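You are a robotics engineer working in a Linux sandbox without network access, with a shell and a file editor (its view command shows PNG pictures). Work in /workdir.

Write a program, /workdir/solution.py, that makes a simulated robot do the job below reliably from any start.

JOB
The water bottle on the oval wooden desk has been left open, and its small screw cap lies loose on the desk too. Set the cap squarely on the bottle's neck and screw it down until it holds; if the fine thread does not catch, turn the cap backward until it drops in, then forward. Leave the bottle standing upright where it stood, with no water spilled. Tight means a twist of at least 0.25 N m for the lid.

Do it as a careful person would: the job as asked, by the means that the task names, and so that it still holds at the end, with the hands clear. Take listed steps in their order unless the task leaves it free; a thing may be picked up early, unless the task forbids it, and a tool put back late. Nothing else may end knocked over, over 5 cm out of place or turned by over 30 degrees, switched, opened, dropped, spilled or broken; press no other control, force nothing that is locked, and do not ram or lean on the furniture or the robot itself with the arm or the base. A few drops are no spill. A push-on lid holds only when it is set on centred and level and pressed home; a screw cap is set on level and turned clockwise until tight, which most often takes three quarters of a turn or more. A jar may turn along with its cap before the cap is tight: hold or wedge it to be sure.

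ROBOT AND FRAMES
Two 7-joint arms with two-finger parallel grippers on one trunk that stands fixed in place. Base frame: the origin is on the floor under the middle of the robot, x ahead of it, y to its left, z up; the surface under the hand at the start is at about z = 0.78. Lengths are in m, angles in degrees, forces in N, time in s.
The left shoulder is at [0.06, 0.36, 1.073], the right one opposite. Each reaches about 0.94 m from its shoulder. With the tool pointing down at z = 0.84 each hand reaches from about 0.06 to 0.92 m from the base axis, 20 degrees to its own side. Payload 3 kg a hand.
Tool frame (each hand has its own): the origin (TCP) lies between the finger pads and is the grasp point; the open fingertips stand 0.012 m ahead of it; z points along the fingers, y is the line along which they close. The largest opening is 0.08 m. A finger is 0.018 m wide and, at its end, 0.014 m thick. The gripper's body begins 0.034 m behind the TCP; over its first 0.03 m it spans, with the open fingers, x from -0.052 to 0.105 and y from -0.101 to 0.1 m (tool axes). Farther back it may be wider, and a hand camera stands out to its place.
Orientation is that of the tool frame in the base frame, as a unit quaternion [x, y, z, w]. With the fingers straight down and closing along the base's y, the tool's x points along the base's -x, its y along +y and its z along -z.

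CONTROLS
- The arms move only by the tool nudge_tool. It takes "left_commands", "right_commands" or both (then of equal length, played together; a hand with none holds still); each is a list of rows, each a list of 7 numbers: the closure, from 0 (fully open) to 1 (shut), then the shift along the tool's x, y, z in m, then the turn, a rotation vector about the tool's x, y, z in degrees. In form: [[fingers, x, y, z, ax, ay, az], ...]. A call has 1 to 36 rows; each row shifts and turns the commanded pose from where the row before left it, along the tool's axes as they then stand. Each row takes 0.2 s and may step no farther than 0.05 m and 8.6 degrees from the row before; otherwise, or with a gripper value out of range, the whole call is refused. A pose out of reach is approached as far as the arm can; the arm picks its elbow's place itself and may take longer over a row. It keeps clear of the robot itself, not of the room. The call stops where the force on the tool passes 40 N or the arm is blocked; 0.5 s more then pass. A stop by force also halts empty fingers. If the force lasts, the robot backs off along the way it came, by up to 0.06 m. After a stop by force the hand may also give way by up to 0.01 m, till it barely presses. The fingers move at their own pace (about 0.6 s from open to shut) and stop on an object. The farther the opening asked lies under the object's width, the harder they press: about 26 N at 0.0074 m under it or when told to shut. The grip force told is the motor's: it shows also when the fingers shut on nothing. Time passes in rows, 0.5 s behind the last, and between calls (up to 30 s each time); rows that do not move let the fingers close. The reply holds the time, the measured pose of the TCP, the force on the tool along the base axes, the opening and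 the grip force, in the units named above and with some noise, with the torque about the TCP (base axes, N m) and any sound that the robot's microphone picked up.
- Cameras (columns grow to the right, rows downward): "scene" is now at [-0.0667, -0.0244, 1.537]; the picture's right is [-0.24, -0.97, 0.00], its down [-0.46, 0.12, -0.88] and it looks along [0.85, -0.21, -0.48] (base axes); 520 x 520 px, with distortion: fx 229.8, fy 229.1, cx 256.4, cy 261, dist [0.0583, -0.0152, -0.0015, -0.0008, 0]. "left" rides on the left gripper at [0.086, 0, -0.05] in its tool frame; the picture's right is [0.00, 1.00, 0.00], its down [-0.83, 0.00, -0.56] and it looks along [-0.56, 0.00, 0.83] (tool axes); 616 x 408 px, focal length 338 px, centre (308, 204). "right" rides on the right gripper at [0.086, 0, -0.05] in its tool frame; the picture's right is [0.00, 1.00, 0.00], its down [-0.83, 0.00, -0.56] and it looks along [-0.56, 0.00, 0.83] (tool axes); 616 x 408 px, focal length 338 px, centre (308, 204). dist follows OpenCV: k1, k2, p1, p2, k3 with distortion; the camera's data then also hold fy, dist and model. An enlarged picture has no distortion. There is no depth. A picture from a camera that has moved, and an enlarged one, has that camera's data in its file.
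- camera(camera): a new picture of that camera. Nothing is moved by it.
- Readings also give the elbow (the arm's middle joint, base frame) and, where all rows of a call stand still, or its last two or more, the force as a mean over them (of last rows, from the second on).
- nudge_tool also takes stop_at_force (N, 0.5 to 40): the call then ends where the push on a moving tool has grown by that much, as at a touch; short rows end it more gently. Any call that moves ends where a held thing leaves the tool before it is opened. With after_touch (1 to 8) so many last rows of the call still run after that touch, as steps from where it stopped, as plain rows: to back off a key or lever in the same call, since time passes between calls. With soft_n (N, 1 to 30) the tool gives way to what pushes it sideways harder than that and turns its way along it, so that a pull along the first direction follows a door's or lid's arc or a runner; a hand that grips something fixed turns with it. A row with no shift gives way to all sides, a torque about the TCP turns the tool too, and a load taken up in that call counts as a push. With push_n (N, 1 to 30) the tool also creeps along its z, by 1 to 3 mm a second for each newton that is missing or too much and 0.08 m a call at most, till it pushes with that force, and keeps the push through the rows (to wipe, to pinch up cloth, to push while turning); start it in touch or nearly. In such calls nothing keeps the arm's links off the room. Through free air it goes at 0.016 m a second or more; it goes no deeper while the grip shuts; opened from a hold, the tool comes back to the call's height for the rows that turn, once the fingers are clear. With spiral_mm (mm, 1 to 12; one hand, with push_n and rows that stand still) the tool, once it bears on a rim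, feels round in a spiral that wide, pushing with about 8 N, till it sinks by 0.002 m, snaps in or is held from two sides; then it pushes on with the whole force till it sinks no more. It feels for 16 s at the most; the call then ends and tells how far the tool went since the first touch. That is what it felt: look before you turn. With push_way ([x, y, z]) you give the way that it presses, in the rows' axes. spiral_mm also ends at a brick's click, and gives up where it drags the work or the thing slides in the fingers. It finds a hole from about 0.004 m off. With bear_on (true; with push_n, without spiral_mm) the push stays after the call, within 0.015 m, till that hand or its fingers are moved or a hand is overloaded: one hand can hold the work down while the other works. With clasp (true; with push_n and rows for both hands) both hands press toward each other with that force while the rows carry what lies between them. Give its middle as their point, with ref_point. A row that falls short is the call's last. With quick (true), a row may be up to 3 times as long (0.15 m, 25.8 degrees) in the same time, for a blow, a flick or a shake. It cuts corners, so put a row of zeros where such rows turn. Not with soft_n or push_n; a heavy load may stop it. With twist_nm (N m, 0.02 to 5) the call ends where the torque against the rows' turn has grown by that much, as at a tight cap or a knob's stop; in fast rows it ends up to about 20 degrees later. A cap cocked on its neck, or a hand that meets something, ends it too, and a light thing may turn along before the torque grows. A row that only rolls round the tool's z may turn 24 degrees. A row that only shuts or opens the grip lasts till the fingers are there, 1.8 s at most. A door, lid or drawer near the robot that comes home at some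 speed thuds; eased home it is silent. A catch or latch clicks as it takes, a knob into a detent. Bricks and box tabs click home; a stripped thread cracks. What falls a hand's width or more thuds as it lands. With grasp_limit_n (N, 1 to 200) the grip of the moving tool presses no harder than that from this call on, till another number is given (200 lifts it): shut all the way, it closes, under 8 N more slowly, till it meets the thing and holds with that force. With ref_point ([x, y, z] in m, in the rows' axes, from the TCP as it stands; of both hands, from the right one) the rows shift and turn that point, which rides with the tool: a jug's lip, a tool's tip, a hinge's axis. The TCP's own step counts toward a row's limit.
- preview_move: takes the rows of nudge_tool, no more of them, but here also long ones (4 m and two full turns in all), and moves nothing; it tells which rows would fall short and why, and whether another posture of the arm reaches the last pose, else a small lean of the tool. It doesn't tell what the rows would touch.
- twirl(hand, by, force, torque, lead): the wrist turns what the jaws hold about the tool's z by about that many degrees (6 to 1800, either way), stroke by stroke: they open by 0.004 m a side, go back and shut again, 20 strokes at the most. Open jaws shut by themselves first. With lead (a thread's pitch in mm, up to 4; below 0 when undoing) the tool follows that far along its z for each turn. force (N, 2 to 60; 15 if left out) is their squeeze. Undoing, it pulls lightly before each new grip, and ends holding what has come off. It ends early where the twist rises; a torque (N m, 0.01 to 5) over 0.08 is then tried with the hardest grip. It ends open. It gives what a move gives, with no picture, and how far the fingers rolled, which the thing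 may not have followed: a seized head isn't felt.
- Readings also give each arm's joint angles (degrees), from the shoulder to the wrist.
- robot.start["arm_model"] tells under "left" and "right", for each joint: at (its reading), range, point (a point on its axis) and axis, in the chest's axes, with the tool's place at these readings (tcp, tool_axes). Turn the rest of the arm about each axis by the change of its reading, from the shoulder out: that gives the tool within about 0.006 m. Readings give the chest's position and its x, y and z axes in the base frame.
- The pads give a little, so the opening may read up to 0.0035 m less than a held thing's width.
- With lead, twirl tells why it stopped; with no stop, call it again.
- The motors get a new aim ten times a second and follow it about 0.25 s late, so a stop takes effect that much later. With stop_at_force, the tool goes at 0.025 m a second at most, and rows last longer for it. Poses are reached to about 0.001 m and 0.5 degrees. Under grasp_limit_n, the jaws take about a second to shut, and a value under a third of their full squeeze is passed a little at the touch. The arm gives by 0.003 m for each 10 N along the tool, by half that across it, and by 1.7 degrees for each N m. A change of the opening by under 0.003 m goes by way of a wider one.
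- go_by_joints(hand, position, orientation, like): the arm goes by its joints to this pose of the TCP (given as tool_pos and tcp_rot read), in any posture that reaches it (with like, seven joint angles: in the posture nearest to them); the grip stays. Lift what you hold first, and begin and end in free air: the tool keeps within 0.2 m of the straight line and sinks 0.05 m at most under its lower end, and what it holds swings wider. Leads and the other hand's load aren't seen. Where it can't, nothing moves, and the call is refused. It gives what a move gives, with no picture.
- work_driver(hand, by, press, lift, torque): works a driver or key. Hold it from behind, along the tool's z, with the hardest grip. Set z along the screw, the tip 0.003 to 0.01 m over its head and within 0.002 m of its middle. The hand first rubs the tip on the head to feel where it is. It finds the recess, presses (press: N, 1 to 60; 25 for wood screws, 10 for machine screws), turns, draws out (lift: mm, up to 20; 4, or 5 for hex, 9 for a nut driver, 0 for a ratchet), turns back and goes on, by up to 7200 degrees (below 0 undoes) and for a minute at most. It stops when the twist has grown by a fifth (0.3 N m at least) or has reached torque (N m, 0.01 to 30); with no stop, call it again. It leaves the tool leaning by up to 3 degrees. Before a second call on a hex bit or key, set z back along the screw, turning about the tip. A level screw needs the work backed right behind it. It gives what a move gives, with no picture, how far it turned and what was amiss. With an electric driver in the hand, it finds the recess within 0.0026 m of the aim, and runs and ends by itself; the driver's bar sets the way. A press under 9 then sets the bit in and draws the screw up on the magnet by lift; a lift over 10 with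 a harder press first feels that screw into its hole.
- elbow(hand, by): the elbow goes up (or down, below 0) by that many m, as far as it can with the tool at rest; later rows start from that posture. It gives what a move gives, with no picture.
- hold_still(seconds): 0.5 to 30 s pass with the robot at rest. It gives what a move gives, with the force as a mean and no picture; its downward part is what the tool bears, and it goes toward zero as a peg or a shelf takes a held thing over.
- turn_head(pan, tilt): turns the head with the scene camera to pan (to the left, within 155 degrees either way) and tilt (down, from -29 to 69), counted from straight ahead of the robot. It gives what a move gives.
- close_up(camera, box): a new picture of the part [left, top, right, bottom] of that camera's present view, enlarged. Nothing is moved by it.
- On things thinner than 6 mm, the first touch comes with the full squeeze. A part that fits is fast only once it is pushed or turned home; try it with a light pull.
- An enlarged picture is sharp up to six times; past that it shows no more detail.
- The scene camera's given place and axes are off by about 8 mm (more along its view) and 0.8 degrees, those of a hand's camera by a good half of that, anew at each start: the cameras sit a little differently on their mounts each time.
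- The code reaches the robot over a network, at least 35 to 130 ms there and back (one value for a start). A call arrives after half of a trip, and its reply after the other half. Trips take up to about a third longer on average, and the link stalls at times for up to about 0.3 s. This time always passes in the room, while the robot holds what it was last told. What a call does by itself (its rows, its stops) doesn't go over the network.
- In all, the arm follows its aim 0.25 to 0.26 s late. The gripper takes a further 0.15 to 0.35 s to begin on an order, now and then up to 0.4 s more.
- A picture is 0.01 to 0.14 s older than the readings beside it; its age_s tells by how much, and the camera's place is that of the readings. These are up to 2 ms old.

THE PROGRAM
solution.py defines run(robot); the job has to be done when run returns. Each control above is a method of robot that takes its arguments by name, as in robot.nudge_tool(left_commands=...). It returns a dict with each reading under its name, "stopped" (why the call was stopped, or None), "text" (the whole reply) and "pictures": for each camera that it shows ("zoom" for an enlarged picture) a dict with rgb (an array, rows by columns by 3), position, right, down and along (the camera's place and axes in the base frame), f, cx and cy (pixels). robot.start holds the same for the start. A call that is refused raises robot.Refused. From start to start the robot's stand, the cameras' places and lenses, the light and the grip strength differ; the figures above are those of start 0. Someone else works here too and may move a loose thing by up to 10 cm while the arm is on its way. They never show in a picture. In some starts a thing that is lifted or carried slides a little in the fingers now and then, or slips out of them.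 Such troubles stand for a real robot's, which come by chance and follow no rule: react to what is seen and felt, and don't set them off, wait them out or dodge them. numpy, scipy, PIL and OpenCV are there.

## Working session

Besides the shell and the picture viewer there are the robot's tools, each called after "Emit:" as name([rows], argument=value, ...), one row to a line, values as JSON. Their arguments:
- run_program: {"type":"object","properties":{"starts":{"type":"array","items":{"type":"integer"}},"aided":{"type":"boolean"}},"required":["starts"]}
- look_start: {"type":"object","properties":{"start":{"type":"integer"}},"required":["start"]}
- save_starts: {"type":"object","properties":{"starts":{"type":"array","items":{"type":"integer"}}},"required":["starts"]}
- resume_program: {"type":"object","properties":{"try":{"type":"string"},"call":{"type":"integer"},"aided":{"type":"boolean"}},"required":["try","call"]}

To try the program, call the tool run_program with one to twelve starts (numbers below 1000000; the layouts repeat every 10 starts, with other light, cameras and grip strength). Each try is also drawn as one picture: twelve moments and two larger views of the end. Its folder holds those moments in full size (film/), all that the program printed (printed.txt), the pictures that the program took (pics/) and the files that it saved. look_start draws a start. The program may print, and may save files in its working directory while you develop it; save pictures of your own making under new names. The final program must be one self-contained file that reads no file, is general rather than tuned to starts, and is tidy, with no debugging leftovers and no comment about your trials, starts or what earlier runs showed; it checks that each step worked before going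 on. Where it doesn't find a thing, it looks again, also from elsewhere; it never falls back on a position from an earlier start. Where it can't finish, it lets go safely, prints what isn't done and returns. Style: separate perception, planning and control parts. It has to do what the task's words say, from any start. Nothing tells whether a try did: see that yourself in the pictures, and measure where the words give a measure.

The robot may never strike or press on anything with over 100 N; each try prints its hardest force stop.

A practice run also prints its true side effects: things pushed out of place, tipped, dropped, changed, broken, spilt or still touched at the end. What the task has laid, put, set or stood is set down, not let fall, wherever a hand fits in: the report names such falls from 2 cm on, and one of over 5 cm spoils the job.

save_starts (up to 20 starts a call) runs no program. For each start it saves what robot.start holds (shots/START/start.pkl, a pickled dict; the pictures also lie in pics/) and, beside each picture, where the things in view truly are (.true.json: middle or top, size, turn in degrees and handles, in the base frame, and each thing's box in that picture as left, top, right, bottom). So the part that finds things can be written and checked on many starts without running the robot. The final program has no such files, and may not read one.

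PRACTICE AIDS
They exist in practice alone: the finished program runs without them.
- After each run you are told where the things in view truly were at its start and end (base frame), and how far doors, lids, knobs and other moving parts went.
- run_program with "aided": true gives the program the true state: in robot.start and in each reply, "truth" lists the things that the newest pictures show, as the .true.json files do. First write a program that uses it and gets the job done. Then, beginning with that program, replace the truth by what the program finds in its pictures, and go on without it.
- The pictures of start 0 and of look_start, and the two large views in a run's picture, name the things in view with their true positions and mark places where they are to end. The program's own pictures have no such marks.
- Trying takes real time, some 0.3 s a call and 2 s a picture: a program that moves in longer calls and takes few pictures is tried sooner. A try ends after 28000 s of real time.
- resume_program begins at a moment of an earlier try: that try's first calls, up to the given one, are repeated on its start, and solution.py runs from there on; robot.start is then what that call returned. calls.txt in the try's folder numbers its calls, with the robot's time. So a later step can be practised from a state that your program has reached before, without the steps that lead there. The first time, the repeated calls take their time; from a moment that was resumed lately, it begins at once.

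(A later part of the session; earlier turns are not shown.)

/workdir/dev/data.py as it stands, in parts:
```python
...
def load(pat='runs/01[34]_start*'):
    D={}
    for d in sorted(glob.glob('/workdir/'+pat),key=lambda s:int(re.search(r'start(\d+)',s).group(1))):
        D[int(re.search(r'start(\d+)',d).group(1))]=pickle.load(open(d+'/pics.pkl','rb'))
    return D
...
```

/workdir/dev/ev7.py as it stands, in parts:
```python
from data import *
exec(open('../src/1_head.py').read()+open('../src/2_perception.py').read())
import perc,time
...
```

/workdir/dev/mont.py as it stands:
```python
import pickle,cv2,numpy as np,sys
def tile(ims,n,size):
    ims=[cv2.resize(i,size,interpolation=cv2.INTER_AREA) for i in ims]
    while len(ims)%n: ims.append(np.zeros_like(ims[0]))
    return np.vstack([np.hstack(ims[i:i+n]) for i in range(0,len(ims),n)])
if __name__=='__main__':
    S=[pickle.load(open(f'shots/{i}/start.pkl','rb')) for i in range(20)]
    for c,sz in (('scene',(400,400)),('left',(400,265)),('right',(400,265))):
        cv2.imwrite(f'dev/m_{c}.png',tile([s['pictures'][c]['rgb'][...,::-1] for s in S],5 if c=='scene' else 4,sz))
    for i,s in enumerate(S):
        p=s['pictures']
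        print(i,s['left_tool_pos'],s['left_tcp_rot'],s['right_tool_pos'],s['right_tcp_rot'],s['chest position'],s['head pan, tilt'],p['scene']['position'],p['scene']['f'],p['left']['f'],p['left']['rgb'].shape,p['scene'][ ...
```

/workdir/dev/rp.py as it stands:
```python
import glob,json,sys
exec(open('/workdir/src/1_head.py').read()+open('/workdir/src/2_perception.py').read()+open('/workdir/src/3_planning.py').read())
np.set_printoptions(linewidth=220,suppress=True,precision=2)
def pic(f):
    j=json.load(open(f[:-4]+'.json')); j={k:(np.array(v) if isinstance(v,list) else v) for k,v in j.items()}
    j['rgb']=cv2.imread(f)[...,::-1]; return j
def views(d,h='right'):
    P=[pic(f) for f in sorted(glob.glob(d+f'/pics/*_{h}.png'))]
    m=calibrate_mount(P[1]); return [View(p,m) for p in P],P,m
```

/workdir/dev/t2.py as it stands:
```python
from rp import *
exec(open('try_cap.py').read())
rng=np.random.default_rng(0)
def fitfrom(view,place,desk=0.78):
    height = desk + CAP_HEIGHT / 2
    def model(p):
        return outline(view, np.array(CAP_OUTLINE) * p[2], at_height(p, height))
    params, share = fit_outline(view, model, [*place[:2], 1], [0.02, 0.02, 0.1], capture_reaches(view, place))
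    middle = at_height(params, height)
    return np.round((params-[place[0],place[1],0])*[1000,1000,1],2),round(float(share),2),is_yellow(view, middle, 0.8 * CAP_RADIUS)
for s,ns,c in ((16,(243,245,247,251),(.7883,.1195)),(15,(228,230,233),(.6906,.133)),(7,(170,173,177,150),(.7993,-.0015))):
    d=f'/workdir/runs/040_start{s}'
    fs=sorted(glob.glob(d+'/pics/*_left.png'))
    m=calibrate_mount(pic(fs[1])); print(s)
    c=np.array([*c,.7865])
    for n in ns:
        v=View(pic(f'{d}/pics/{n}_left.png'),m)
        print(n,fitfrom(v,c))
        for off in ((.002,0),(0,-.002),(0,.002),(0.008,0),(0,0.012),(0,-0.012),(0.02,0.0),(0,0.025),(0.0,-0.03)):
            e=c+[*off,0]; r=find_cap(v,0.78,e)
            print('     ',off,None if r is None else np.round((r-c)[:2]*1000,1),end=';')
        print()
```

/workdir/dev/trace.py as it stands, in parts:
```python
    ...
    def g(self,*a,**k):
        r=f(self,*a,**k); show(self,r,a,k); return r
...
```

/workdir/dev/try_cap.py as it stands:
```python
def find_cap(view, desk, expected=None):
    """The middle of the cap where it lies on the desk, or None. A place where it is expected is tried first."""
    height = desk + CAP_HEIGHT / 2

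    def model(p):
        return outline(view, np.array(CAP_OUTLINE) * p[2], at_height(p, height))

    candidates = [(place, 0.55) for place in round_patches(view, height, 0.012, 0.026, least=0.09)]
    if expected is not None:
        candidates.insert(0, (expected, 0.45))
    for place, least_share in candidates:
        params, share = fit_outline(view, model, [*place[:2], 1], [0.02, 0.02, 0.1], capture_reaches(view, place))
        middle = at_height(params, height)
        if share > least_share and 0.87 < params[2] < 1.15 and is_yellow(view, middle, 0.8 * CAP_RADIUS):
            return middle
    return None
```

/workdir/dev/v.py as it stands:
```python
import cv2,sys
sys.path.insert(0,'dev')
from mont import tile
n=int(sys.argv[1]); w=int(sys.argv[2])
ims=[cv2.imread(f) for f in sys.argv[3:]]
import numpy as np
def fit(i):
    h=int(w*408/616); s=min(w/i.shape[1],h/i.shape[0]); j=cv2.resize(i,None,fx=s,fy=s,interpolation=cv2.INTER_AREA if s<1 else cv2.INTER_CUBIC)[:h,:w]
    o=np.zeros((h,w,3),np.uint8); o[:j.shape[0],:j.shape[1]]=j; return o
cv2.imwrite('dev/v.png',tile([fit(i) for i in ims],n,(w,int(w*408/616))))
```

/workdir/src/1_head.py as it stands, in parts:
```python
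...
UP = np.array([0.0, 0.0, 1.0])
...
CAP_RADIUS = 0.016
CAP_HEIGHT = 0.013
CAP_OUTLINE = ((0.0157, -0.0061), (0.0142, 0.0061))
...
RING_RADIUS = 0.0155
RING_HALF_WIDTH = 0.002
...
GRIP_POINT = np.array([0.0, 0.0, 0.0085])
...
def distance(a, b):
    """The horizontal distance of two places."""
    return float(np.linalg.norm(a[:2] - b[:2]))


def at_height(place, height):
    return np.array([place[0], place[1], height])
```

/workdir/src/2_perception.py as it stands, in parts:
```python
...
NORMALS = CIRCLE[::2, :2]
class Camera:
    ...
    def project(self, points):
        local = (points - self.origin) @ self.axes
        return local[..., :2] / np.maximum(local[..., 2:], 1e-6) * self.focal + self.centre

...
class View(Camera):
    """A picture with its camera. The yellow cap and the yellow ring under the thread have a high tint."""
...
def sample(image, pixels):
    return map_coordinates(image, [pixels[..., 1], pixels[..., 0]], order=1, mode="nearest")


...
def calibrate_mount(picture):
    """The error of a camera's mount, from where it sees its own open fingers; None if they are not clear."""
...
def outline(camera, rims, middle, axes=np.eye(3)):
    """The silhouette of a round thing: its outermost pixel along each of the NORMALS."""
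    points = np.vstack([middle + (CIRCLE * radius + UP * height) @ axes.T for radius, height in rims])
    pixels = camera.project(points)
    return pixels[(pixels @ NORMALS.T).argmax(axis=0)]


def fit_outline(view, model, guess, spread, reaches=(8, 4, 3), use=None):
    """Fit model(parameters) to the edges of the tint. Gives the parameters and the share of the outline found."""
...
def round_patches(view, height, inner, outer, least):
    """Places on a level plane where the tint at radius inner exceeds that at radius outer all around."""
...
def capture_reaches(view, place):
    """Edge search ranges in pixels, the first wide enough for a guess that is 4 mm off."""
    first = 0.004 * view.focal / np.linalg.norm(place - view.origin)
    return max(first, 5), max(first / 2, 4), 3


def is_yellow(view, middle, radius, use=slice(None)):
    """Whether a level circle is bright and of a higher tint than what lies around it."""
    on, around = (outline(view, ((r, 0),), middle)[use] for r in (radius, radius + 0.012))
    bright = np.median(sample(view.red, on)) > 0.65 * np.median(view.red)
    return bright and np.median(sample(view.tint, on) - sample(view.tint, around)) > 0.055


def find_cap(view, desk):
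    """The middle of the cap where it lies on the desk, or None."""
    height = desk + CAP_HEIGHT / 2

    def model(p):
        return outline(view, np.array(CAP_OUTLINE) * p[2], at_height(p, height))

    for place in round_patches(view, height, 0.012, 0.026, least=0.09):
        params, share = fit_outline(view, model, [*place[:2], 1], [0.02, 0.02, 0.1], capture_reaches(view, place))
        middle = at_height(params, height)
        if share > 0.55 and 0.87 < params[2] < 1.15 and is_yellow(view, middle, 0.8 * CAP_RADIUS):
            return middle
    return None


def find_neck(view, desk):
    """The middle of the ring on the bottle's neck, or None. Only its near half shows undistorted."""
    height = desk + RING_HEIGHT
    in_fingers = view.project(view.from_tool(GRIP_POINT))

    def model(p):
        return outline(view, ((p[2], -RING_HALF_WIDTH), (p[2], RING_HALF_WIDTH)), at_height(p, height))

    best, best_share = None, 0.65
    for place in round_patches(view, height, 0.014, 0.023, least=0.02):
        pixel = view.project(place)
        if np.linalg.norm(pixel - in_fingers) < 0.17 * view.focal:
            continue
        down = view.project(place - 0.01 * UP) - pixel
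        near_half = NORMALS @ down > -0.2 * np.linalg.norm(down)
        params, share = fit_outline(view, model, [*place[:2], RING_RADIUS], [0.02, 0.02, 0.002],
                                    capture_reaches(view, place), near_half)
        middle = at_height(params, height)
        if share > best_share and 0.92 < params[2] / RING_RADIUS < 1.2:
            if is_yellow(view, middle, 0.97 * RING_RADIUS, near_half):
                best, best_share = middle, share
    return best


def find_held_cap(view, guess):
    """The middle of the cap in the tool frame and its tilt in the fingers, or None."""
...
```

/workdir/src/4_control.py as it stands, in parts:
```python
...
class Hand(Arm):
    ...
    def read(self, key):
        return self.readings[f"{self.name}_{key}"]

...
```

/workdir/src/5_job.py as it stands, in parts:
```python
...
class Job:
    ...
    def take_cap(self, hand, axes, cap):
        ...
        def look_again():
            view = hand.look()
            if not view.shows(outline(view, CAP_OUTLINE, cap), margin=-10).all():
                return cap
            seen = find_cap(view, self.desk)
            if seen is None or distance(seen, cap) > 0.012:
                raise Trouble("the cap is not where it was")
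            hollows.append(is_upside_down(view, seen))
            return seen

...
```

```bash
cd /workdir; python3 - <<'E'
p='src/2_perception.py'
s=open(p).read()
old=s[s.index('def find_cap(view, desk):'):s.index('def find_neck(')]
new='''def fit_cap(view, places):
    """The middle of the cap, if it lies at about one of these places; else None."""
    def model(p):
        return outline(view, np.array(CAP_OUTLINE) * p[2], at_height(p, place[2]))

    best, best_share = None, 0.55
    for place in places:
        params, share = fit_outline(view, model, [*place[:2], 1], [0.02, 0.02, 0.1], capture_reaches(view, place))
        middle = at_height(params, place[2])
        if share > best_share and 0.87 < params[2] < 1.15 and is_yellow(view, middle, 0.8 * CAP_RADIUS):
            best, best_share = middle, share
    return best


def find_cap(view, desk):
    """The middle of the cap where it lies on the desk, or None."""
    return fit_cap(view, round_patches(view, desk + CAP_HEIGHT / 2, 0.012, 0.026, least=0.09))


def follow_cap(view, desk, cap):
    """The middle of the cap if it still lies near its place, where glare may make it faint; else None."""
    cap = at_height(cap, desk + CAP_HEIGHT / 2)
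    patches = round_patches(view, cap[2], 0.012, 0.026, least=0.02)
    return fit_cap(view, [cap] + [place for place in patches if distance(place, cap) < 0.012])


'''
open(p,'w').write(s.replace(old,new))
p='src/5_job.py'
s=open(p).read()
s=s.replace('''            seen = find_cap(view, self.desk)
            if seen is None or distance(seen, cap) > 0.012:
''','''            seen = follow_cap(view, self.desk, cap)
            if seen is None:
''')
open(p,'w').write(s)
E
cd dev; sed -i 's/^exec(open(.try_cap.py.).read())//; s/find_cap(v,0.78,e)/follow_cap(v,0.78,e)/' t2.py; python3 t2.py; sed -n '178,222p' ../runs/040_start7/calls.txt | tr '\n' ';'; for n in 189 194 202 207 209 211 213 215 217; do python3 -c "
import json;j=json.load(open('/workdir/runs/040_start7/pics/${n}_right.json'));print($n,[round(x,3) for x in j['position']],[round(x,2) for x in j['right']],[round(x,2) for x in j['along']])"; done
```

```text
16
243 (array([0.2 , 1.41, 1.  ]), 1.0, np.True_)
      (0.002, 0) [0.2 1.4];      (0, -0.002) [0.2 1.4];      (0, 0.002) [0.2 1.4];      (0.008, 0) [0.4 1.7];      (0, 0.012) [0.2 2. ];      (0, -0.012) [-0.1 -0.9];      (0.02, 0.0) None;      (0, 0.025) None;      (0.0, -0.03) None;
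245 (array([-0.13,  0.56,  1.01]), 1.0, np.True_)
      (0.002, 0) [-0.1  0.6];      (0, -0.002) [-0.1  0.6];      (0, 0.002) [-0.1  0.6];      (0.008, 0) [0.1 1.1];      (0, 0.012) [-0.1  0.6];      (0, -0.012) None;      (0.02, 0.0) None;      (0, 0.025) None;      (0.0, -0.03) None;
247 (array([ 0.14, -0.32,  1.03]), 0.96, np.True_)
      (0.002, 0) [ 0.1 -0.3];      (0, -0.002) [ 0.1 -0.3];      (0, 0.002) [ 0.1 -0.3];      (0.008, 0) [ 0.1 -0.3];      (0, 0.012) [ 0.1 -0.3];      (0, -0.012) None;      (0.02, 0.0) None;      (0, 0.025) None;      (0.0, -0.03) None;
251 (array([ 0.05, -0.5 ,  1.03]), 0.96, np.True_)
      (0.002, 0) [ 0.1 -0.5];      (0, -0.002) [ 0.1 -0.5];      (0, 0.002) [ 0.1 -0.5];      (0.008, 0) [ 0.1 -0.5];      (0, 0.012) [ 0.1 -0.5];      (0, -0.012) None;      (0.02, 0.0) None;      (0, 0.025) None;      (0.0, -0.03) None;
15
228 (array([-0.54,  1.12,  1.06]), 1.0, np.True_)
      (0.002, 0) [-0.5  1.1];      (0, -0.002) [-0.6  1.1];      (0, 0.002) [-0.6  1.1];      (0.008, 0) [-0.5  1.1];      (0, 0.012) None;      (0, -0.012) [-0.5  1.1];      (0.02, 0.0) None;      (0, 0.025) None;      (0.0, -0.03) None;
230 (array([0.07, 0.19, 1.04]), 0.99, np.True_)
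      (0.002, 0) [0.1 0.2];      (0, -0.002) [0.1 0.2];      (0, 0.002) [0.1 0.2];      (0.008, 0) [0.2 0.2];      (0, 0.012) None;      (0, -0.012) [ 0.1 -0.1];      (0.02, 0.0) None;      (0, 0.025) None;      (0.0, -0.03) None;
233 (array([0.2 , 0.  , 1.01]), 0.83, np.True_)
      (0.002, 0) [0.2 0.1];      (0, -0.002) [0.2 0. ];      (0, 0.002) [0.2 0. ];      (0.008, 0) [0.6 0.3];      (0, 0.012) None;      (0, -0.012) [-0.  -0.3];      (0.02, 0.0) None;      (0, 0.025) None;      (0.0, -0.03) None;
7
170 (array([0.14, 0.54, 1.04]), 1.0, np.True_)
      (0.002, 0) [0.1 0.5];      (0, -0.002) [0.1 0.5];      (0, 0.002) [0.1 0.5];      (0.008, 0) [0.1 0.5];      (0, 0.012) [0.1 0.5];      (0, -0.012) None;      (0.02, 0.0) None;      (0, 0.025) None;      (0.0, -0.03) None;
173 (array([-0.93,  3.27,  0.95]), 0.65, np.True_)
      (0.002, 0) [-0.7  4.3];      (0, -0.002) [-1.   2.9];      (0, 0.002) [-0.9  3.4];      (0.008, 0) [1.5 2.7];      (0, 0.012) None;      (0, -0.012) [ 0.1 -1.2];      (0.02, 0.0) None;      (0, 0.025) None;      (0.0, -0.03) None;
177 (array([-0.08, -0.74,  1.02]), 0.72, np.True_)
      (0.002, 0) [-0.1 -0.8];      (0, -0.002) [-0.1 -0.8];      (0, 0.002) [-0.1 -0.8];      (0.008, 0) [-0.2 -0.4];      (0, 0.012) [-0.2 -0.4];      (0, -0.012) [-0.  -0.9];      (0.02, 0.0) None;      (0, 0.025) None;      (0.0, -0.03) None;
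150 (array([-0.75,  3.94,  0.92]), 0.62, np.True_)
      (0.002, 0) [-0.6  3.9];      (0, -0.002) [-1.   3.3];      (0, 0.002) [-0.7  3.9];      (0.008, 0) [1.5 2.3];      (0, 0.012) None;      (0, -0.012) [-0.  -1.2];      (0.02, 0.0) None;      (0, 0.025) None;      (0.0, -0.03) None;
178 368.1 s nudge_tool;179 368.2 s camera;180 371.6 s nudge_tool;181 371.6 s camera;182 374.1 s nudge_tool;183 374.1 s camera;184 375.6 s nudge_tool;185 377.4 s nudge_tool;189 [0.509, -0.047, 1.2] [-0.0, 1.0, -0.01] [0.56, -0.01, -0.83]
194 [0.745, -0.183, 1.095] [-0.99, 0.17, 0.0] [0.09, 0.55, -0.83]
202 [0.512, -0.052, 1.198] [-0.0, 1.0, 0.0] [0.56, 0.0, -0.83]
207 [0.745, -0.185, 1.095] [-0.99, 0.16, 0.0] [0.09, 0.55, -0.83]
209 [0.679, -0.131, 1.094] [-0.35, 0.94, -0.0] [0.52, 0.19, -0.83]
211 [0.515, -0.051, 1.201] [-0.0, 1.0, -0.0] [0.56, -0.0, -0.83]
213 [0.557, 0.024, 1.2] [0.86, 0.5, -0.01] [0.28, -0.49, -0.83]
215 [0.668, -0.119, 1.12] [-0.27, 0.96, -0.0] [0.54, 0.15, -0.83]
217 [0.514, -0.047, 1.199] [0.01, 1.0, -0.0] [0.56, -0.01, -0.83]
```

View /workdir/runs/040_start7/film.png

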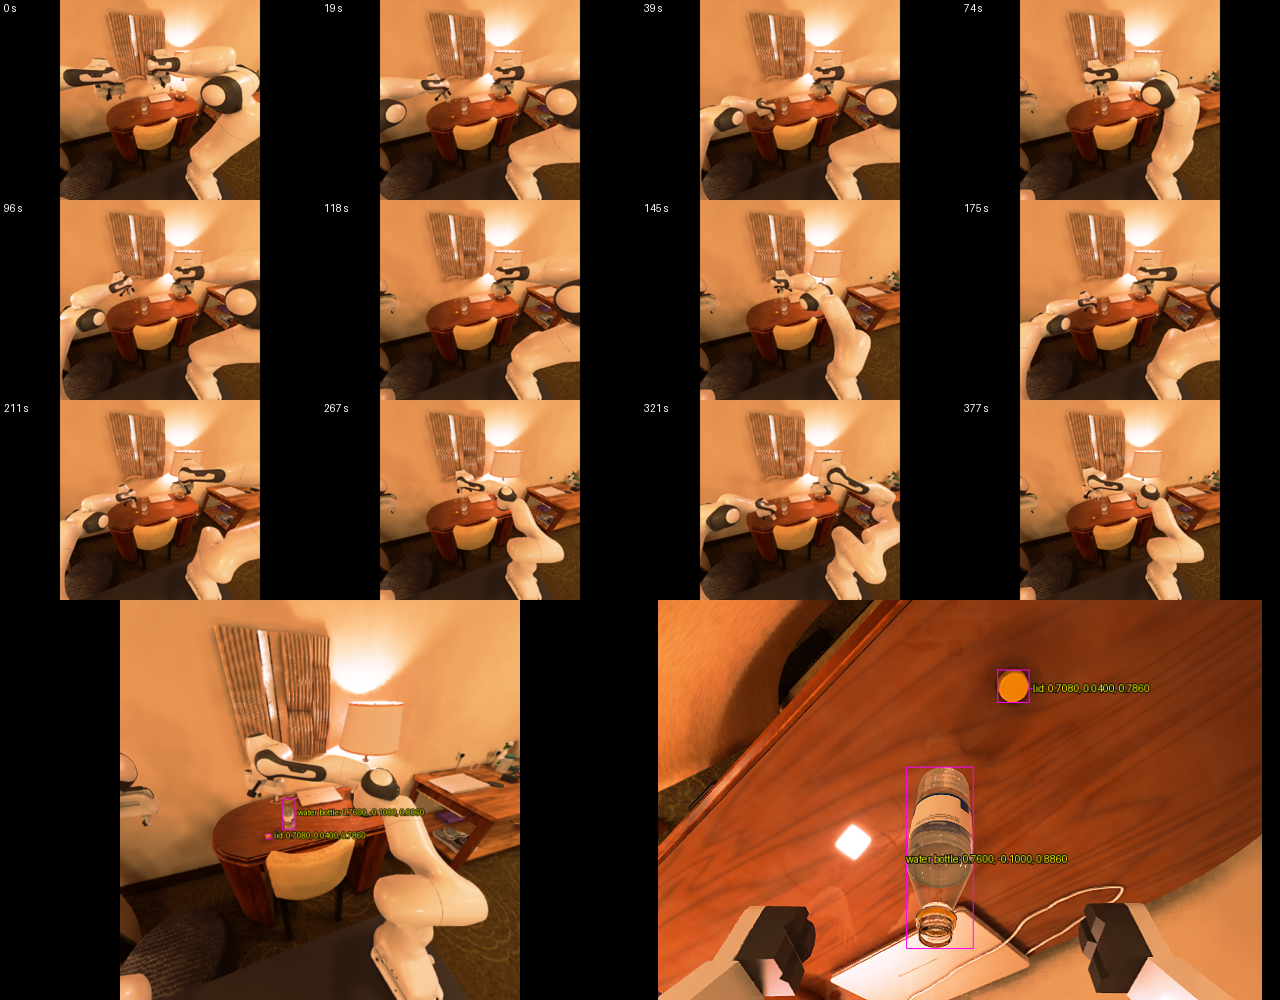

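```bash
cd /workdir; ls runs/040_start0/pics | grep png | head -60 | tr '\n' ' '; echo; head -70 runs/040_start0/calls.txt | tr '\n' ';'; cat dev/trace.py
```

```text
000_left.png 000_right.png 000_scene.png 003_right.png 007_left.png 010_left.png 013_left.png 016_left.png 018_left.png 023_left.png 030_left.png 032_left.png 035_left.png 037_left.png 046_left.png 048_left.png 051_left.png 053_left.png 063_left.png 067_left.png 070_left.png 072_left.png 077_left.png 083_left.png 086_left.png 088_left.png 090_left.png 099_left.png 101_left.png 103_left.png 106_left.png 108_left.png 117_left.png 120_left.png 123_left.png 125_left.png 129_left.png 135_left.png 137_left.png 140_left.png 142_left.png 150_left.png 152_left.png 160_left.png 164_left.png 166_left.png 168_left.png 173_left.png 178_left.png 180_left.png 183_left.png 185_left.png 193_left.png 195_left.png 197_left.png 199_left.png 201_left.png 204_left.png 206_left.png 208_left.png 
1 2.5 s nudge_tool;2 4.9 s nudge_tool;3 4.9 s camera;4 9.0 s nudge_tool;5 13.0 s nudge_tool;6 13.0 s camera;7 15.4 s nudge_tool;8 15.4 s camera;9 17.2 s nudge_tool;10 20.2 s nudge_tool;11 20.3 s camera;12 26.8 s nudge_tool;13 26.9 s camera;14 31.4 s nudge_tool;15 31.5 s camera;16 33.9 s nudge_tool;17 36.1 s nudge_tool;18 37.3 s nudge_tool;19 37.4 s camera;20 39.5 s nudge_tool;21 41.5 s nudge_tool;22 44.0 s nudge_tool;23 46.0 s nudge_tool;24 46.0 s camera;25 49.6 s go_by_joints;26 49.6 s camera;27 52.1 s nudge_tool;28 52.1 s camera;29 56.4 s nudge_tool;30 56.5 s camera;31 60.8 s nudge_tool;32 61.8 s nudge_tool;33 63.3 s nudge_tool;34 65.3 s nudge_tool;35 68.3 s go_by_joints;36 70.9 s nudge_tool;37 70.9 s camera;38 73.2 s nudge_tool;39 73.2 s camera;40 77.0 s nudge_tool;41 77.1 s camera;42 80.8 s nudge_tool;43 80.9 s camera;44 83.3 s nudge_tool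;45 93.3 s nudge_tool;46 96.3 s nudge_tool;47 97.9 s nudge_tool;48 100.4 s nudge_tool;49 103.4 s nudge_tool;50 103.5 s camera;51 104.6 s nudge_tool;52 107.6 s nudge_tool;53 107.7 s camera;54 114.3 s nudge_tool;55 114.4 s camera;56 119.2 s nudge_tool;57 119.3 s camera;58 122.2 s nudge_tool;59 124.4 s nudge_tool;60 125.6 s nudge_tool;61 125.7 s camera;62 127.5 s nudge_tool;63 129.1 s nudge_tool;64 131.6 s nudge_tool;65 133.6 s nudge_tool;66 133.8 s camera;67 136.9 s go_by_joints;68 137.0 s camera;69 139.3 s nudge_tool;70 139.4 s camera;

# dev tracing
def _wrap(cls,name,show):
    f=getattr(cls,name)
    def g(self,*a,**k):
        r=f(self,*a,**k); show(self,r,a,k); return r
    setattr(cls,name,g)
_t=lambda j:round(j.turner.readings['time_s'])
_f=lambda v:str(np.round(np.array(v)*1e3,1).tolist()).replace(' ','')
_last=[GRIP_POINT]
def _g(j,r,a,k):
    if np.abs(j.offset-_last[0]).max()>0.0016: print('SLID',_t(j),_f(j.offset),end='; ')
    _last[0]=j.offset
_wrap(Job,'check_grip',_g)
_wrap(Job,'take_cap',lambda j,r,a,k:print('pick',_t(j),a[0].name[0],np.round(a[2][:2],2),'FLIPPED' if r else '',end='; '))
_wrap(Job,'press_in',lambda j,r,a,k:print('in',_t(j),_f(j.held_cap()[2]),end='; '))
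_wrap(Job,'turn_cap',lambda j,r,a,k:print('turn',round(r[0]),'' if r[1] else 'free',end='; '))
_wrap(Job,'tighten',lambda j,r,a,k:print('z',_f(j.held_cap()[2]),end='; '))
_wrap(Job,'sees_cap_on_neck',lambda j,r,a,k:print('see',r,end='; '))
_wrap(Hand,'feel',lambda h,r,a,k:a[0]>0 and print('pull',r,end='; '))
def _p(h,r,a,k):
    if 'spiral_mm' in k: print('spiral',bool(r),end='; ')
    elif r and 'torque' not in r and 'changed by' not in r: print('STOP',r[:90],end='; ')
_wrap(Hand,'play',_p)
```

View /workdir/runs/040_start0/film.png

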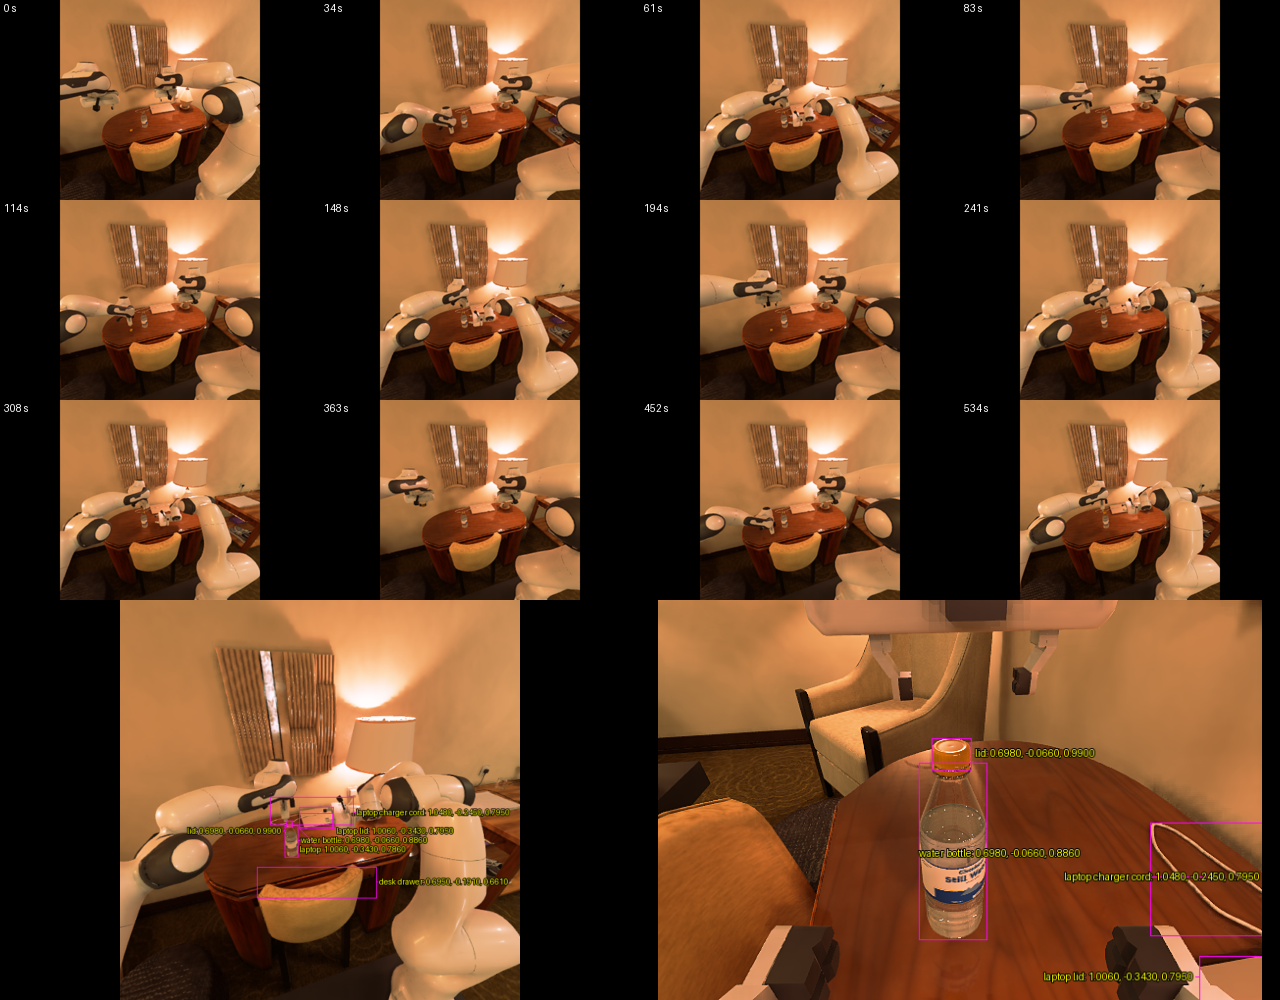

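```bash
cd /workdir; python3 dev/v.py 4 400 runs/040_start0/pics/{030,032,035,037,083,086,088,090,135,137,140,142}_left.png; cd dev; cat > t3.py <<'E'
from rp import *
d='/workdir/runs/040_start0'
fs=sorted(glob.glob(d+'/pics/*_left.png'))
m=calibrate_mount(pic(fs[1])); print(m*1000)
for f in fs[1:]:
    v=View(pic(f),m)
    if v.tool_place[2]>1.0 and distance(v.tool_place,np.array([.71,-.05]))<0.05:
        n=find_neck(v,0.78); h=find_held_cap(v,GRIP_POINT)
        print(f[-12:],np.round(v.tool_place*1000),None if n is None else np.round(n[:2]*1000,1), None if h is None else (np.round(h[0]*1000,1),round(h[1],1)))
E
python3 t3.py
```

```text
[ -0.71  -4.55 -11.37   0.74  -0.85  -1.9 ]
007_left.png [ 711.  -51. 1062.] [709.5 -49.7] None
030_left.png [ 709.  -49. 1043.] [710.  -48.5] (array([0.1, 0.4, 8.7]), np.float64(-0.7))
032_left.png [ 709.  -49. 1043.] [710.1 -48.5] (array([0.2, 0.4, 8.6]), np.float64(-0.4))
035_left.png [ 709.  -49. 1043.] [710.1 -48.4] (array([0.1, 0.4, 8.7]), np.float64(-0.7))
037_left.png [ 709.  -49. 1043.] None (array([-1.3,  0.7,  9.6]), np.float64(-1.7))
048_left.png [ 710.  -49. 1061.] None (array([1.7, 0.1, 7.2]), np.float64(0.7))
053_left.png [ 708.  -51. 1065.] [709.8 -49.4] (array([1.7, 0.1, 9.4]), np.float64(0.5))
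083_left.png [ 710.  -49. 1043.] [710.1 -48.7] (array([-1.4,  0.4, 11.1]), np.float64(-0.9))
086_left.png [ 710.  -50. 1043.] [709.9 -48.5] (array([-0.4,  0.2, 10.3]), np.float64(0.3))
088_left.png [ 710.  -49. 1043.] [710.1 -48.5] (array([-1. ,  0.3, 10.7]), np.float64(-0.3))
090_left.png [ 710.  -50. 1043.] None (array([-1.6,  0.5, 11.1]), np.float64(-0.4))
101_left.png [ 706.  -50. 1064.] None (array([0.3, 0.2, 9.4]), np.float64(0.6))
108_left.png [ 709.  -45. 1063.] [709.7 -49.3] (array([0.3, 0.1, 9.3]), np.float64(0.7))
135_left.png [ 709.  -48. 1044.] [709.8 -48.6] (array([-0.5,  0.4, 10.3]), np.float64(-0.8))
137_left.png [ 709.  -48. 1044.] [709.6 -48.5] (array([-0.3,  0.4, 10.2]), np.float64(-0.6))
140_left.png [ 709.  -48. 1044.] [709.7 -48.6] (array([0.1, 0.4, 9.8]), np.float64(-0.2))
142_left.png [ 709.  -48. 1044.] None (array([-1.5,  0.7, 10.9]), np.float64(-1.3))
152_left.png [ 710.  -49. 1061.] None (array([1.1, 0.2, 8.8]), np.float64(0.6))
178_left.png [ 709.  -50. 1044.] [709.8 -48.3] (array([-0.1,  0.2, 10.5]), np.float64(0.2))
180_left.png [ 709.  -50. 1043.] [709.7 -48.4] (array([-0.1,  0.3, 10.5]), np.float64(0.2))
183_left.png [ 709.  -50. 1043.] [709.8 -48.6] (array([-0.1,  0.3, 10.5]), np.float64(0.1))
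185_left.png [ 709.  -50. 1043.] None (array([-1.9,  0.7, 11.7]), np.float64(-1.4))
195_left.png [ 707.  -51. 1062.] None (array([0.7, 0.1, 9.5]), np.float64(0.6))
199_left.png [ 709.  -52. 1062.] None (array([0.7, 0.2, 9.5]), np.float64(0.5))
204_left.png [ 707.  -47. 1064.] None (array([0.7, 0.1, 9.5]), np.float64(0.7))
228_left.png [ 709.  -51. 1062.] None (array([0.4, 0.1, 9.5]), np.float64(0.6))
235_left.png [ 711.  -51. 1061.] [709.6 -49.6] (array([0.5, 0.1, 9.4]), np.float64(0.7))
260_left.png [ 710.  -50. 1044.] [710.3 -48.4] (array([-2.4,  0.4, 10.8]), np.float64(-0.5))
262_left.png [ 711.  -50. 1044.] [710.1 -48.6] (array([-2.8,  0.5, 11.1]), np.float64(-1.0))
264_left.png [ 711.  -50. 1044.] [710.2 -48.4] (array([-2.6,  0.4, 10.9]), np.float64(-0.8))
266_left.png [ 711.  -50. 1044.] [710.3 -48.8] (array([-4.1,  0.7, 11.9]), np.float64(-1.8))
271_left.png [ 709.  -49. 1038.] [711.8 -49.9] (array([-1.9,  0.2, 10.1]), np.float64(-0.8))
273_left.png [ 712.  -49. 1015.] None (array([-1.9,  0.2, 10.1]), np.float64(-0.8))
277_left.png [ 713.  -49. 1003.] None (array([-1.9,  0.1, 10. ]), np.float64(-0.5))
307_left.png [ 712.  -50. 1043.] [698.7 -64.2] None
```

View /workdir/dev/v.png

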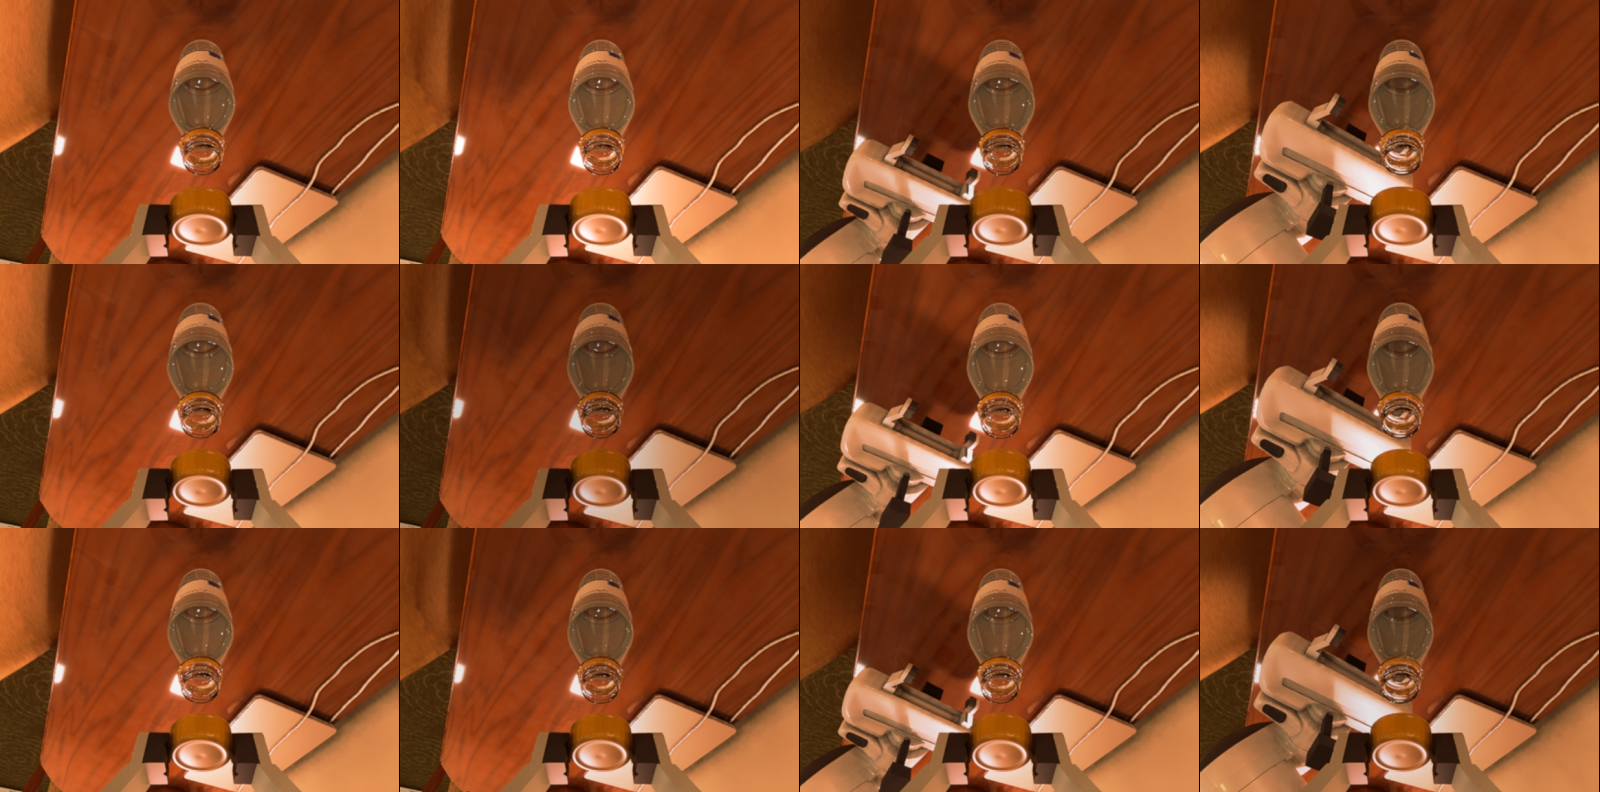

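```bash
cd /workdir/dev; cat > t4.py <<'E'
from rp import *
import multiprocessing as mp
B={0:(.71,-.05),3:(.71,-.05),6:(.71,-.05),9:(.71,-.05),1:(.76,-.1),4:(.76,-.1),7:(.76,-.1),2:(.71,-.1),5:(.71,-.1),8:(.71,-.1)}
def fitn(view,place):
    height=place[2]
    def model(p):
        return outline(view, ((p[2], -RING_HALF_WIDTH), (p[2], RING_HALF_WIDTH)), at_height(p, height))
    pixel = view.project(place)
    down = view.project(place - 0.01 * UP) - pixel
    near_half = NORMALS @ down > -0.2 * np.linalg.norm(down)
    params, share = fit_outline(view, model, [*place[:2], RING_RADIUS], [0.02, 0.02, 0.002], capture_reaches(view, place), near_half)
    middle = at_height(params, height)
    r=0.97*RING_RADIUS
    on, around = (outline(view, ((q, 0),), middle)[near_half] for q in (r, r + 0.012))
    return np.round((middle-place)[:2]*1000,1),round(params[2]/RING_RADIUS,2),round(float(share),2),round(float(np.median(sample(view.red, on))/np.median(view.red)),2),round(float(np.median(sample(view.tint, on) - sample(view.tint, around))),3)
def resp(view,place):
    for least in (0.1,0.08,0.06,0.05,0.04,0.03,0.02,0.01,0.0):
        if any(distance(p,place)<0.006 for p in round_patches(view,place[2],0.014,0.023,least)): return least
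    return -1
def do(a):
    d,h=a; out=[d[-11:]]
    s=int(d.split('start')[1]); b=np.array([*B[s%10],0.9802])
    fs=sorted(glob.glob(d+f'/pics/*_{h}.png'))
    m=calibrate_mount(pic(fs[1]))
    for f in fs[1:-1]:
        v=View(pic(f),m)
        if v.tool_place[2]>1.03 and distance(v.tool_place,b)<0.03:
            n=find_neck(v,0.78); g=find_held_cap(v,GRIP_POINT)
            out.append(f"  {f.split('/')[-1][:3]} {'ok' if n is not None else 'NONE'} r{resp(v,b)} {fitn(v,b)} {None if g is None else np.round(g[0]*1000,1)}")
    return '\n'.join(out).replace('np.float64','').replace('array','')
if __name__=='__main__':
    with mp.Pool(8) as p:
        for r in p.map(do,[(d,h) for d,h in eval(sys.argv[1])]): print(r)
E
nproc; python3 t4.py "[('/workdir/runs/040_start0','left')]+[(d,'right') for d in sorted(glob.glob('/workdir/runs/039*'))]"
```

```text
2
/040_start0
  007 ok r0.02 (([-0.2,  0.2]), (1.04), 0.98, 1.36, 0.095) None
  030 ok r0.03 (([0. , 1.5]), (1.0), 0.95, 1.34, 0.137) [0.1 0.4 8.7]
  032 ok r0.02 (([0.1, 1.5]), (1.01), 0.98, 1.44, 0.143) [0.2 0.4 8.6]
  035 ok r0.03 (([0. , 1.6]), (1.01), 0.98, 1.49, 0.139) [0.1 0.4 8.7]
  037 NONE r0.01 (([0.3, 1.2]), (1.02), 0.95, 1.41, 0.142) [-1.3  0.7  9.6]
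  048 NONE r0.01 (([-1. ,  0.7]), (1.0), 0.85, 1.33, 0.104) [1.7 0.1 7.2]
  053 ok r0.02 (([-0. ,  0.5]), (1.05), 0.98, 1.31, 0.1) [1.7 0.1 9.4]
  083 ok r0.02 (([0.1, 1.3]), (1.01), 0.88, 1.31, 0.127) [-1.4  0.4 11.1]
  086 ok r0.02 (([-0. ,  1.4]), (1.01), 0.93, 1.38, 0.133) [-0.4  0.2 10.3]
  088 ok r0.02 (([0.1, 1.5]), (1.01), 0.98, 1.45, 0.134) [-1.   0.3 10.7]
  090 NONE r-1 (([0.2, 1.4]), (1.01), 0.95, 1.42, 0.146) [-1.6  0.5 11.1]
  101 NONE r0.01 (([-0.6,  0.7]), (1.02), 0.9, 1.38, 0.09) [0.3 0.2 9.4]
  108 ok r0.02 (([-0.3,  0.7]), (1.03), 0.97, 1.32, 0.092) [0.3 0.1 9.3]
  135 ok r0.02 (([-0.2,  1.4]), (1.01), 0.98, 1.31, 0.132) [-0.5  0.4 10.3]
  137 ok r0.02 (([-0.4,  1.5]), (1.0), 1.0, 1.36, 0.139) [-0.3  0.4 10.2]
  140 ok r0.03 (([-0.3,  1.4]), (1.01), 0.95, 1.48, 0.129) [0.1 0.4 9.8]
  142 NONE r-1 (([-0.3,  1.2]), (1.0), 0.93, 1.45, 0.141) [-1.5  0.7 10.9]
  152 NONE r0.01 (([-1.2,  0.5]), (1.0), 0.85, 1.34, 0.094) [1.1 0.2 8.8]
  178 ok r0.02 (([-0.2,  1.7]), (1.01), 0.98, 1.37, 0.136) [-0.1  0.2 10.5]
  180 ok r0.02 (([-0.3,  1.5]), (1.01), 0.98, 1.44, 0.143) [-0.1  0.3 10.5]
  183 ok r0.03 (([-0.1,  1.3]), (1.01), 0.93, 1.5, 0.137) [-0.1  0.3 10.5]
  185 NONE r-1 (([-0.1,  1.1]), (1.01), 0.95, 1.46, 0.133) [-1.9  0.7 11.7]
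  195 NONE r0.01 (([-2.4,  1.9]), (0.92), 0.78, 1.22, 0.085) [0.7 0.1 9.5]
  199 NONE r0.01 (([-0.7,  0.4]), (1.01), 0.9, 1.4, 0.108) [0.7 0.2 9.5]
  204 NONE r0.01 (([-0.3,  0.5]), (1.03), 0.95, 1.38, 0.1) [0.7 0.1 9.5]
  228 NONE r0.01 (([0. , 0.2]), (1.05), 0.95, 1.39, 0.088) [0.4 0.1 9.5]
  235 ok r0.02 (([-1.2,  0.5]), (1.0), 0.9, 1.42, 0.119) [0.5 0.1 9.4]
  260 ok r0.04 (([0.3, 1.6]), (1.01), 0.98, 1.34, 0.138) [-2.4  0.4 10.8]
  262 ok r0.03 (([0.1, 1.4]), (1.0), 1.0, 1.46, 0.14) [-2.8  0.5 11.1]
  264 ok r0.03 (([0.2, 1.6]), (1.01), 0.95, 1.54, 0.134) [-2.6  0.4 10.9]
  266 ok r0.02 (([0.3, 1.2]), (1.01), 0.93, 1.51, 0.157) [-4.1  0.7 11.9]
  271 ok r0.05 (([1.8, 0.3]), (1.01), 0.83, 1.34, 0.11) [-1.9  0.2 10.1]
039_start46
  006 ok r0.04 (([-0.7,  0.4]), (1.03), 0.95, 1.47, 0.187) None
  029 ok r0.05 (([-0.7,  0.1]), (1.03), 0.93, 1.53, 0.154) [ 0.5 -0.2  9.3]
  031 ok r0.05 (([-0.7,  0.1]), (1.03), 0.93, 1.53, 0.156) [ 0.6 -0.1  9.2]
  034 ok r0.05 (([-0.7,  0.1]), (1.03), 1.0, 1.49, 0.16) [ 0.6 -0.2  9.1]
  036 ok r0.06 (([-0.4,  0.4]), (1.03), 0.97, 1.38, 0.154) [ 0.2 -0.2  9.4]
  042 ok r0.04 (([-2.8, -0.2]), (0.99), 0.97, 1.23, 0.132) [ 0.2 -0.   9.4]
039_start49
  006 ok r0.04 (([0.1, 0.3]), (1.04), 0.93, 1.73, 0.135) None
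  029 ok r0.05 (([-0.4,  0.1]), (1.02), 1.0, 1.75, 0.147) [ 0.4 -0.2  8.9]
  031 ok r0.06 (([-0.3,  0. ]), (1.02), 1.0, 1.78, 0.151) [ 0.5 -0.2  8.9]
  034 ok r0.05 (([-0.3,  0.1]), (1.02), 1.0, 1.69, 0.16) [ 0.5 -0.2  8.9]
  036 ok r0.06 (([-0.1,  0.2]), (1.02), 1.0, 1.63, 0.167) [ 0.4 -0.2  8.9]
  042 ok r0.04 (([-0.6, -0.7]), (1.01), 0.88, 1.34, 0.121) [-1.6  0.3 10.4]
039_start65
  006 ok r0.03 (([0.2, 0.1]), (1.05), 0.95, 1.56, 0.117) None
  029 ok r0.05 (([-0.3,  0. ]), (1.03), 1.0, 1.66, 0.14) [ 1.2 -0.2  8.8]
  031 ok r0.06 (([-0.4,  0. ]), (1.03), 1.0, 1.7, 0.135) [ 1.5 -0.3  8.6]
  034 ok r0.05 (([-0.4,  0.1]), (1.03), 1.0, 1.6, 0.15) [ 1.4 -0.4  8.6]
  036 ok r0.06 (([0.2, 0.4]), (1.04), 0.95, 1.54, 0.124) [ 0.7 -0.3  8.9]
  042 ok r0.05 (([ 0. , -0.7]), (1.01), 0.85, 1.32, 0.11) [ 0.6 -0.1  9. ]
039_start67
  006 ok r0.04 (([-0.4, -0.6]), (1.03), 0.93, 1.5, 0.134) None
  029 ok r0.06 (([-0.1, -0.9]), (1.02), 0.97, 1.53, 0.183) [ 1.5 -0.   9.3]
  031 ok r0.06 (([-0. , -0.8]), (1.02), 0.97, 1.57, 0.165) [ 1.5 -0.   9.3]
  034 ok r0.06 (([ 0.2, -0.6]), (1.03), 1.0, 1.49, 0.147) [ 1.7 -0.1  9.2]
  036 ok r0.06 (([ 0.1, -0.6]), (1.03), 1.0, 1.44, 0.162) [ 1.6 -0.   9.2]
  042 ok r0.05 (([ 0.2, -1. ]), (1.0), 0.88, 1.33, 0.14) [2.1 0.  9. ]
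039_start68
  006 ok r0.03 (([-0. ,  0.3]), (1.02), 0.95, 1.7, 0.141) None
  029 ok r0.05 (([0.3, 0.3]), (1.02), 0.95, 1.72, 0.14) [-0.  -0.1  8.2]
  031 ok r0.05 (([0.4, 0.4]), (1.02), 0.95, 1.74, 0.146) [-0.2 -0.1  8.3]
  034 ok r0.05 (([0.5, 0.4]), (1.03), 1.0, 1.69, 0.148) [-0.2 -0.1  8.2]
  036 ok r0.06 (([0.6, 0.5]), (1.03), 0.97, 1.63, 0.151) [-0.2 -0.   8.2]
  042 ok r0.06 (([1.1, 0.1]), (0.99), 0.97, 1.37, 0.141) [0.  0.1 8.2]
039_start71
  006 ok r0.03 (([-0.9, -0.8]), (1.04), 0.98, 1.51, 0.144) None
  029 ok r0.05 (([-1. , -0.8]), (1.02), 0.9, 1.59, 0.141) [ 0.1 -0.   8.3]
  031 ok r0.05 (([-0.9, -0.6]), (1.02), 0.98, 1.61, 0.147) [ 0.1 -0.1  8.3]
  034 ok r0.06 (([-0.9, -0.7]), (1.03), 0.95, 1.51, 0.155) [ 0.1 -0.1  8.2]
  036 ok r0.06 (([-0.5, -0.5]), (1.03), 1.0, 1.35, 0.178) [-0.  -0.   8.2]
  042 ok r0.06 (([-1.2, -0.8]), (1.0), 0.95, 1.33, 0.136) [ 0.4 -0.   8. ]
039_start72
  006 ok r0.04 (([-0.5,  0.2]), (1.05), 0.9, 1.53, 0.108) None
  029 ok r0.05 (([-0.4,  0.1]), (1.02), 1.0, 1.55, 0.133) [-1.1 -0.   8.7]
  031 ok r0.06 (([-0.6,  0. ]), (1.01), 1.0, 1.58, 0.141) [-1.3 -0.   8.8]
  034 ok r0.06 (([-0.6, -0. ]), (1.02), 0.98, 1.53, 0.148) [-1.  -0.   8.6]
  036 ok r0.06 (([-0.3,  0.4]), (1.03), 1.0, 1.44, 0.141) [-1.  -0.   8.6]
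  042 ok r0.05 (([-1.1, -0.2]), (1.02), 0.9, 1.32, 0.113) [ 0.1 -0.1  8. ]
039_start74
  006 ok r0.05 (([-0.1,  0.5]), (1.02), 0.93, 1.69, 0.131) None
  029 ok r0.05 (([0.3, 0.7]), (1.01), 1.0, 1.7, 0.143) [-0.9 -0.   7.5]
  031 ok r0.05 (([0.3, 0.6]), (1.02), 0.97, 1.72, 0.15) [-0.9 -0.   7.5]
  034 ok r0.05 (([0.4, 0.4]), (1.02), 0.97, 1.64, 0.147) [-0.8 -0.   7.4]
  036 ok r0.05 (([0.2, 0.3]), (1.01), 0.95, 1.62, 0.15) [-0.8 -0.   7.5]
  042 ok r0.06 (([0.5, 0.4]), (1.0), 0.93, 1.34, 0.13) [ 0.2 -0.1  6.8]
039_start75
  006 ok r0.04 (([ 0.7, -0.1]), (1.04), 0.93, 1.68, 0.142) None
  029 ok r0.05 (([ 0.6, -0. ]), (1.02), 0.98, 1.72, 0.137) [ 0.4 -0.1  8.2]
  031 ok r0.06 (([0.6, 0.1]), (1.02), 0.98, 1.75, 0.147) [ 0.2 -0.   8.4]
  034 ok r0.06 (([ 0.5, -0.1]), (1.02), 1.0, 1.66, 0.162) [ 0.5 -0.   8.2]
  036 ok r0.06 (([0.6, 0. ]), (1.02), 0.98, 1.65, 0.148) [ 0.5 -0.   8.2]
  042 ok r0.06 (([ 0.1, -0.5]), (0.99), 0.93, 1.35, 0.14) [ 1.2 -0.   7.8]
039_start77
  006 ok r0.08 (([-0.1,  0.6]), (1.03), 1.0, 1.05, 0.305) None
  029 ok r0.1 (([-0.5,  0.6]), (1.03), 1.0, 1.02, 0.369) [ 0.7 -0.   8.3]
  032 ok r0.1 (([-0.5,  0.5]), (1.02), 1.0, 1.02, 0.375) [ 0.6 -0.   8.4]
  034 ok r0.1 (([-0.3,  0.4]), (1.02), 1.0, 1.02, 0.357) [ 0.6 -0.   8.3]
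  037 ok r0.1 (([-0.3,  0.2]), (1.02), 1.0, 1.0, 0.42) [ 0.7 -0.1  8.2]
  042 ok r0.1 (([ 0.3, -0.3]), (0.99), 1.0, 0.99, 0.297) [0.3 0.1 8.6]
039_start78
  006 ok r0.04 (([ 1., -0.]), (1.02), 0.95, 1.63, 0.15) None
  029 ok r0.05 (([0.7, 0.1]), (1.02), 1.0, 1.7, 0.16) [0.7 0.  8.8]
  031 ok r0.06 (([ 0.7, -0. ]), (1.01), 1.0, 1.7, 0.164) [0.5 0.  9. ]
  034 ok r0.06 (([ 0.7, -0.1]), (1.01), 1.0, 1.64, 0.17) [0.7 0.  8.8]
  036 ok r0.06 (([ 0.5, -0.2]), (1.01), 1.0, 1.63, 0.186) [0.8 0.  8.7]
  042 ok r0.06 (([ 0.9, -0.3]), (1.0), 1.0, 1.35, 0.15) [1.3 0.1 8.5]
039_start81
  006 ok r0.04 (([ 0.5, -0.1]), (1.01), 0.93, 1.6, 0.149) None
  029 ok r0.06 (([ 0.1, -0.1]), (1.0), 1.0, 1.74, 0.165) [-0.   0.   8.5]
  031 ok r0.05 (([0.2, 0.1]), (1.01), 1.0, 1.74, 0.146) [-0.1  0.   8.5]
  034 ok r0.05 (([0.1, 0.1]), (1.0), 1.0, 1.63, 0.16) [0.1 0.  8.4]
  036 ok r0.06 (([0.1, 0.1]), (1.0), 0.98, 1.6, 0.172) [-0.   0.   8.5]
  042 ok r0.06 (([ 1. , -0.1]), (0.99), 0.95, 1.43, 0.142) [ 1.8 -0.3  7.3]
```

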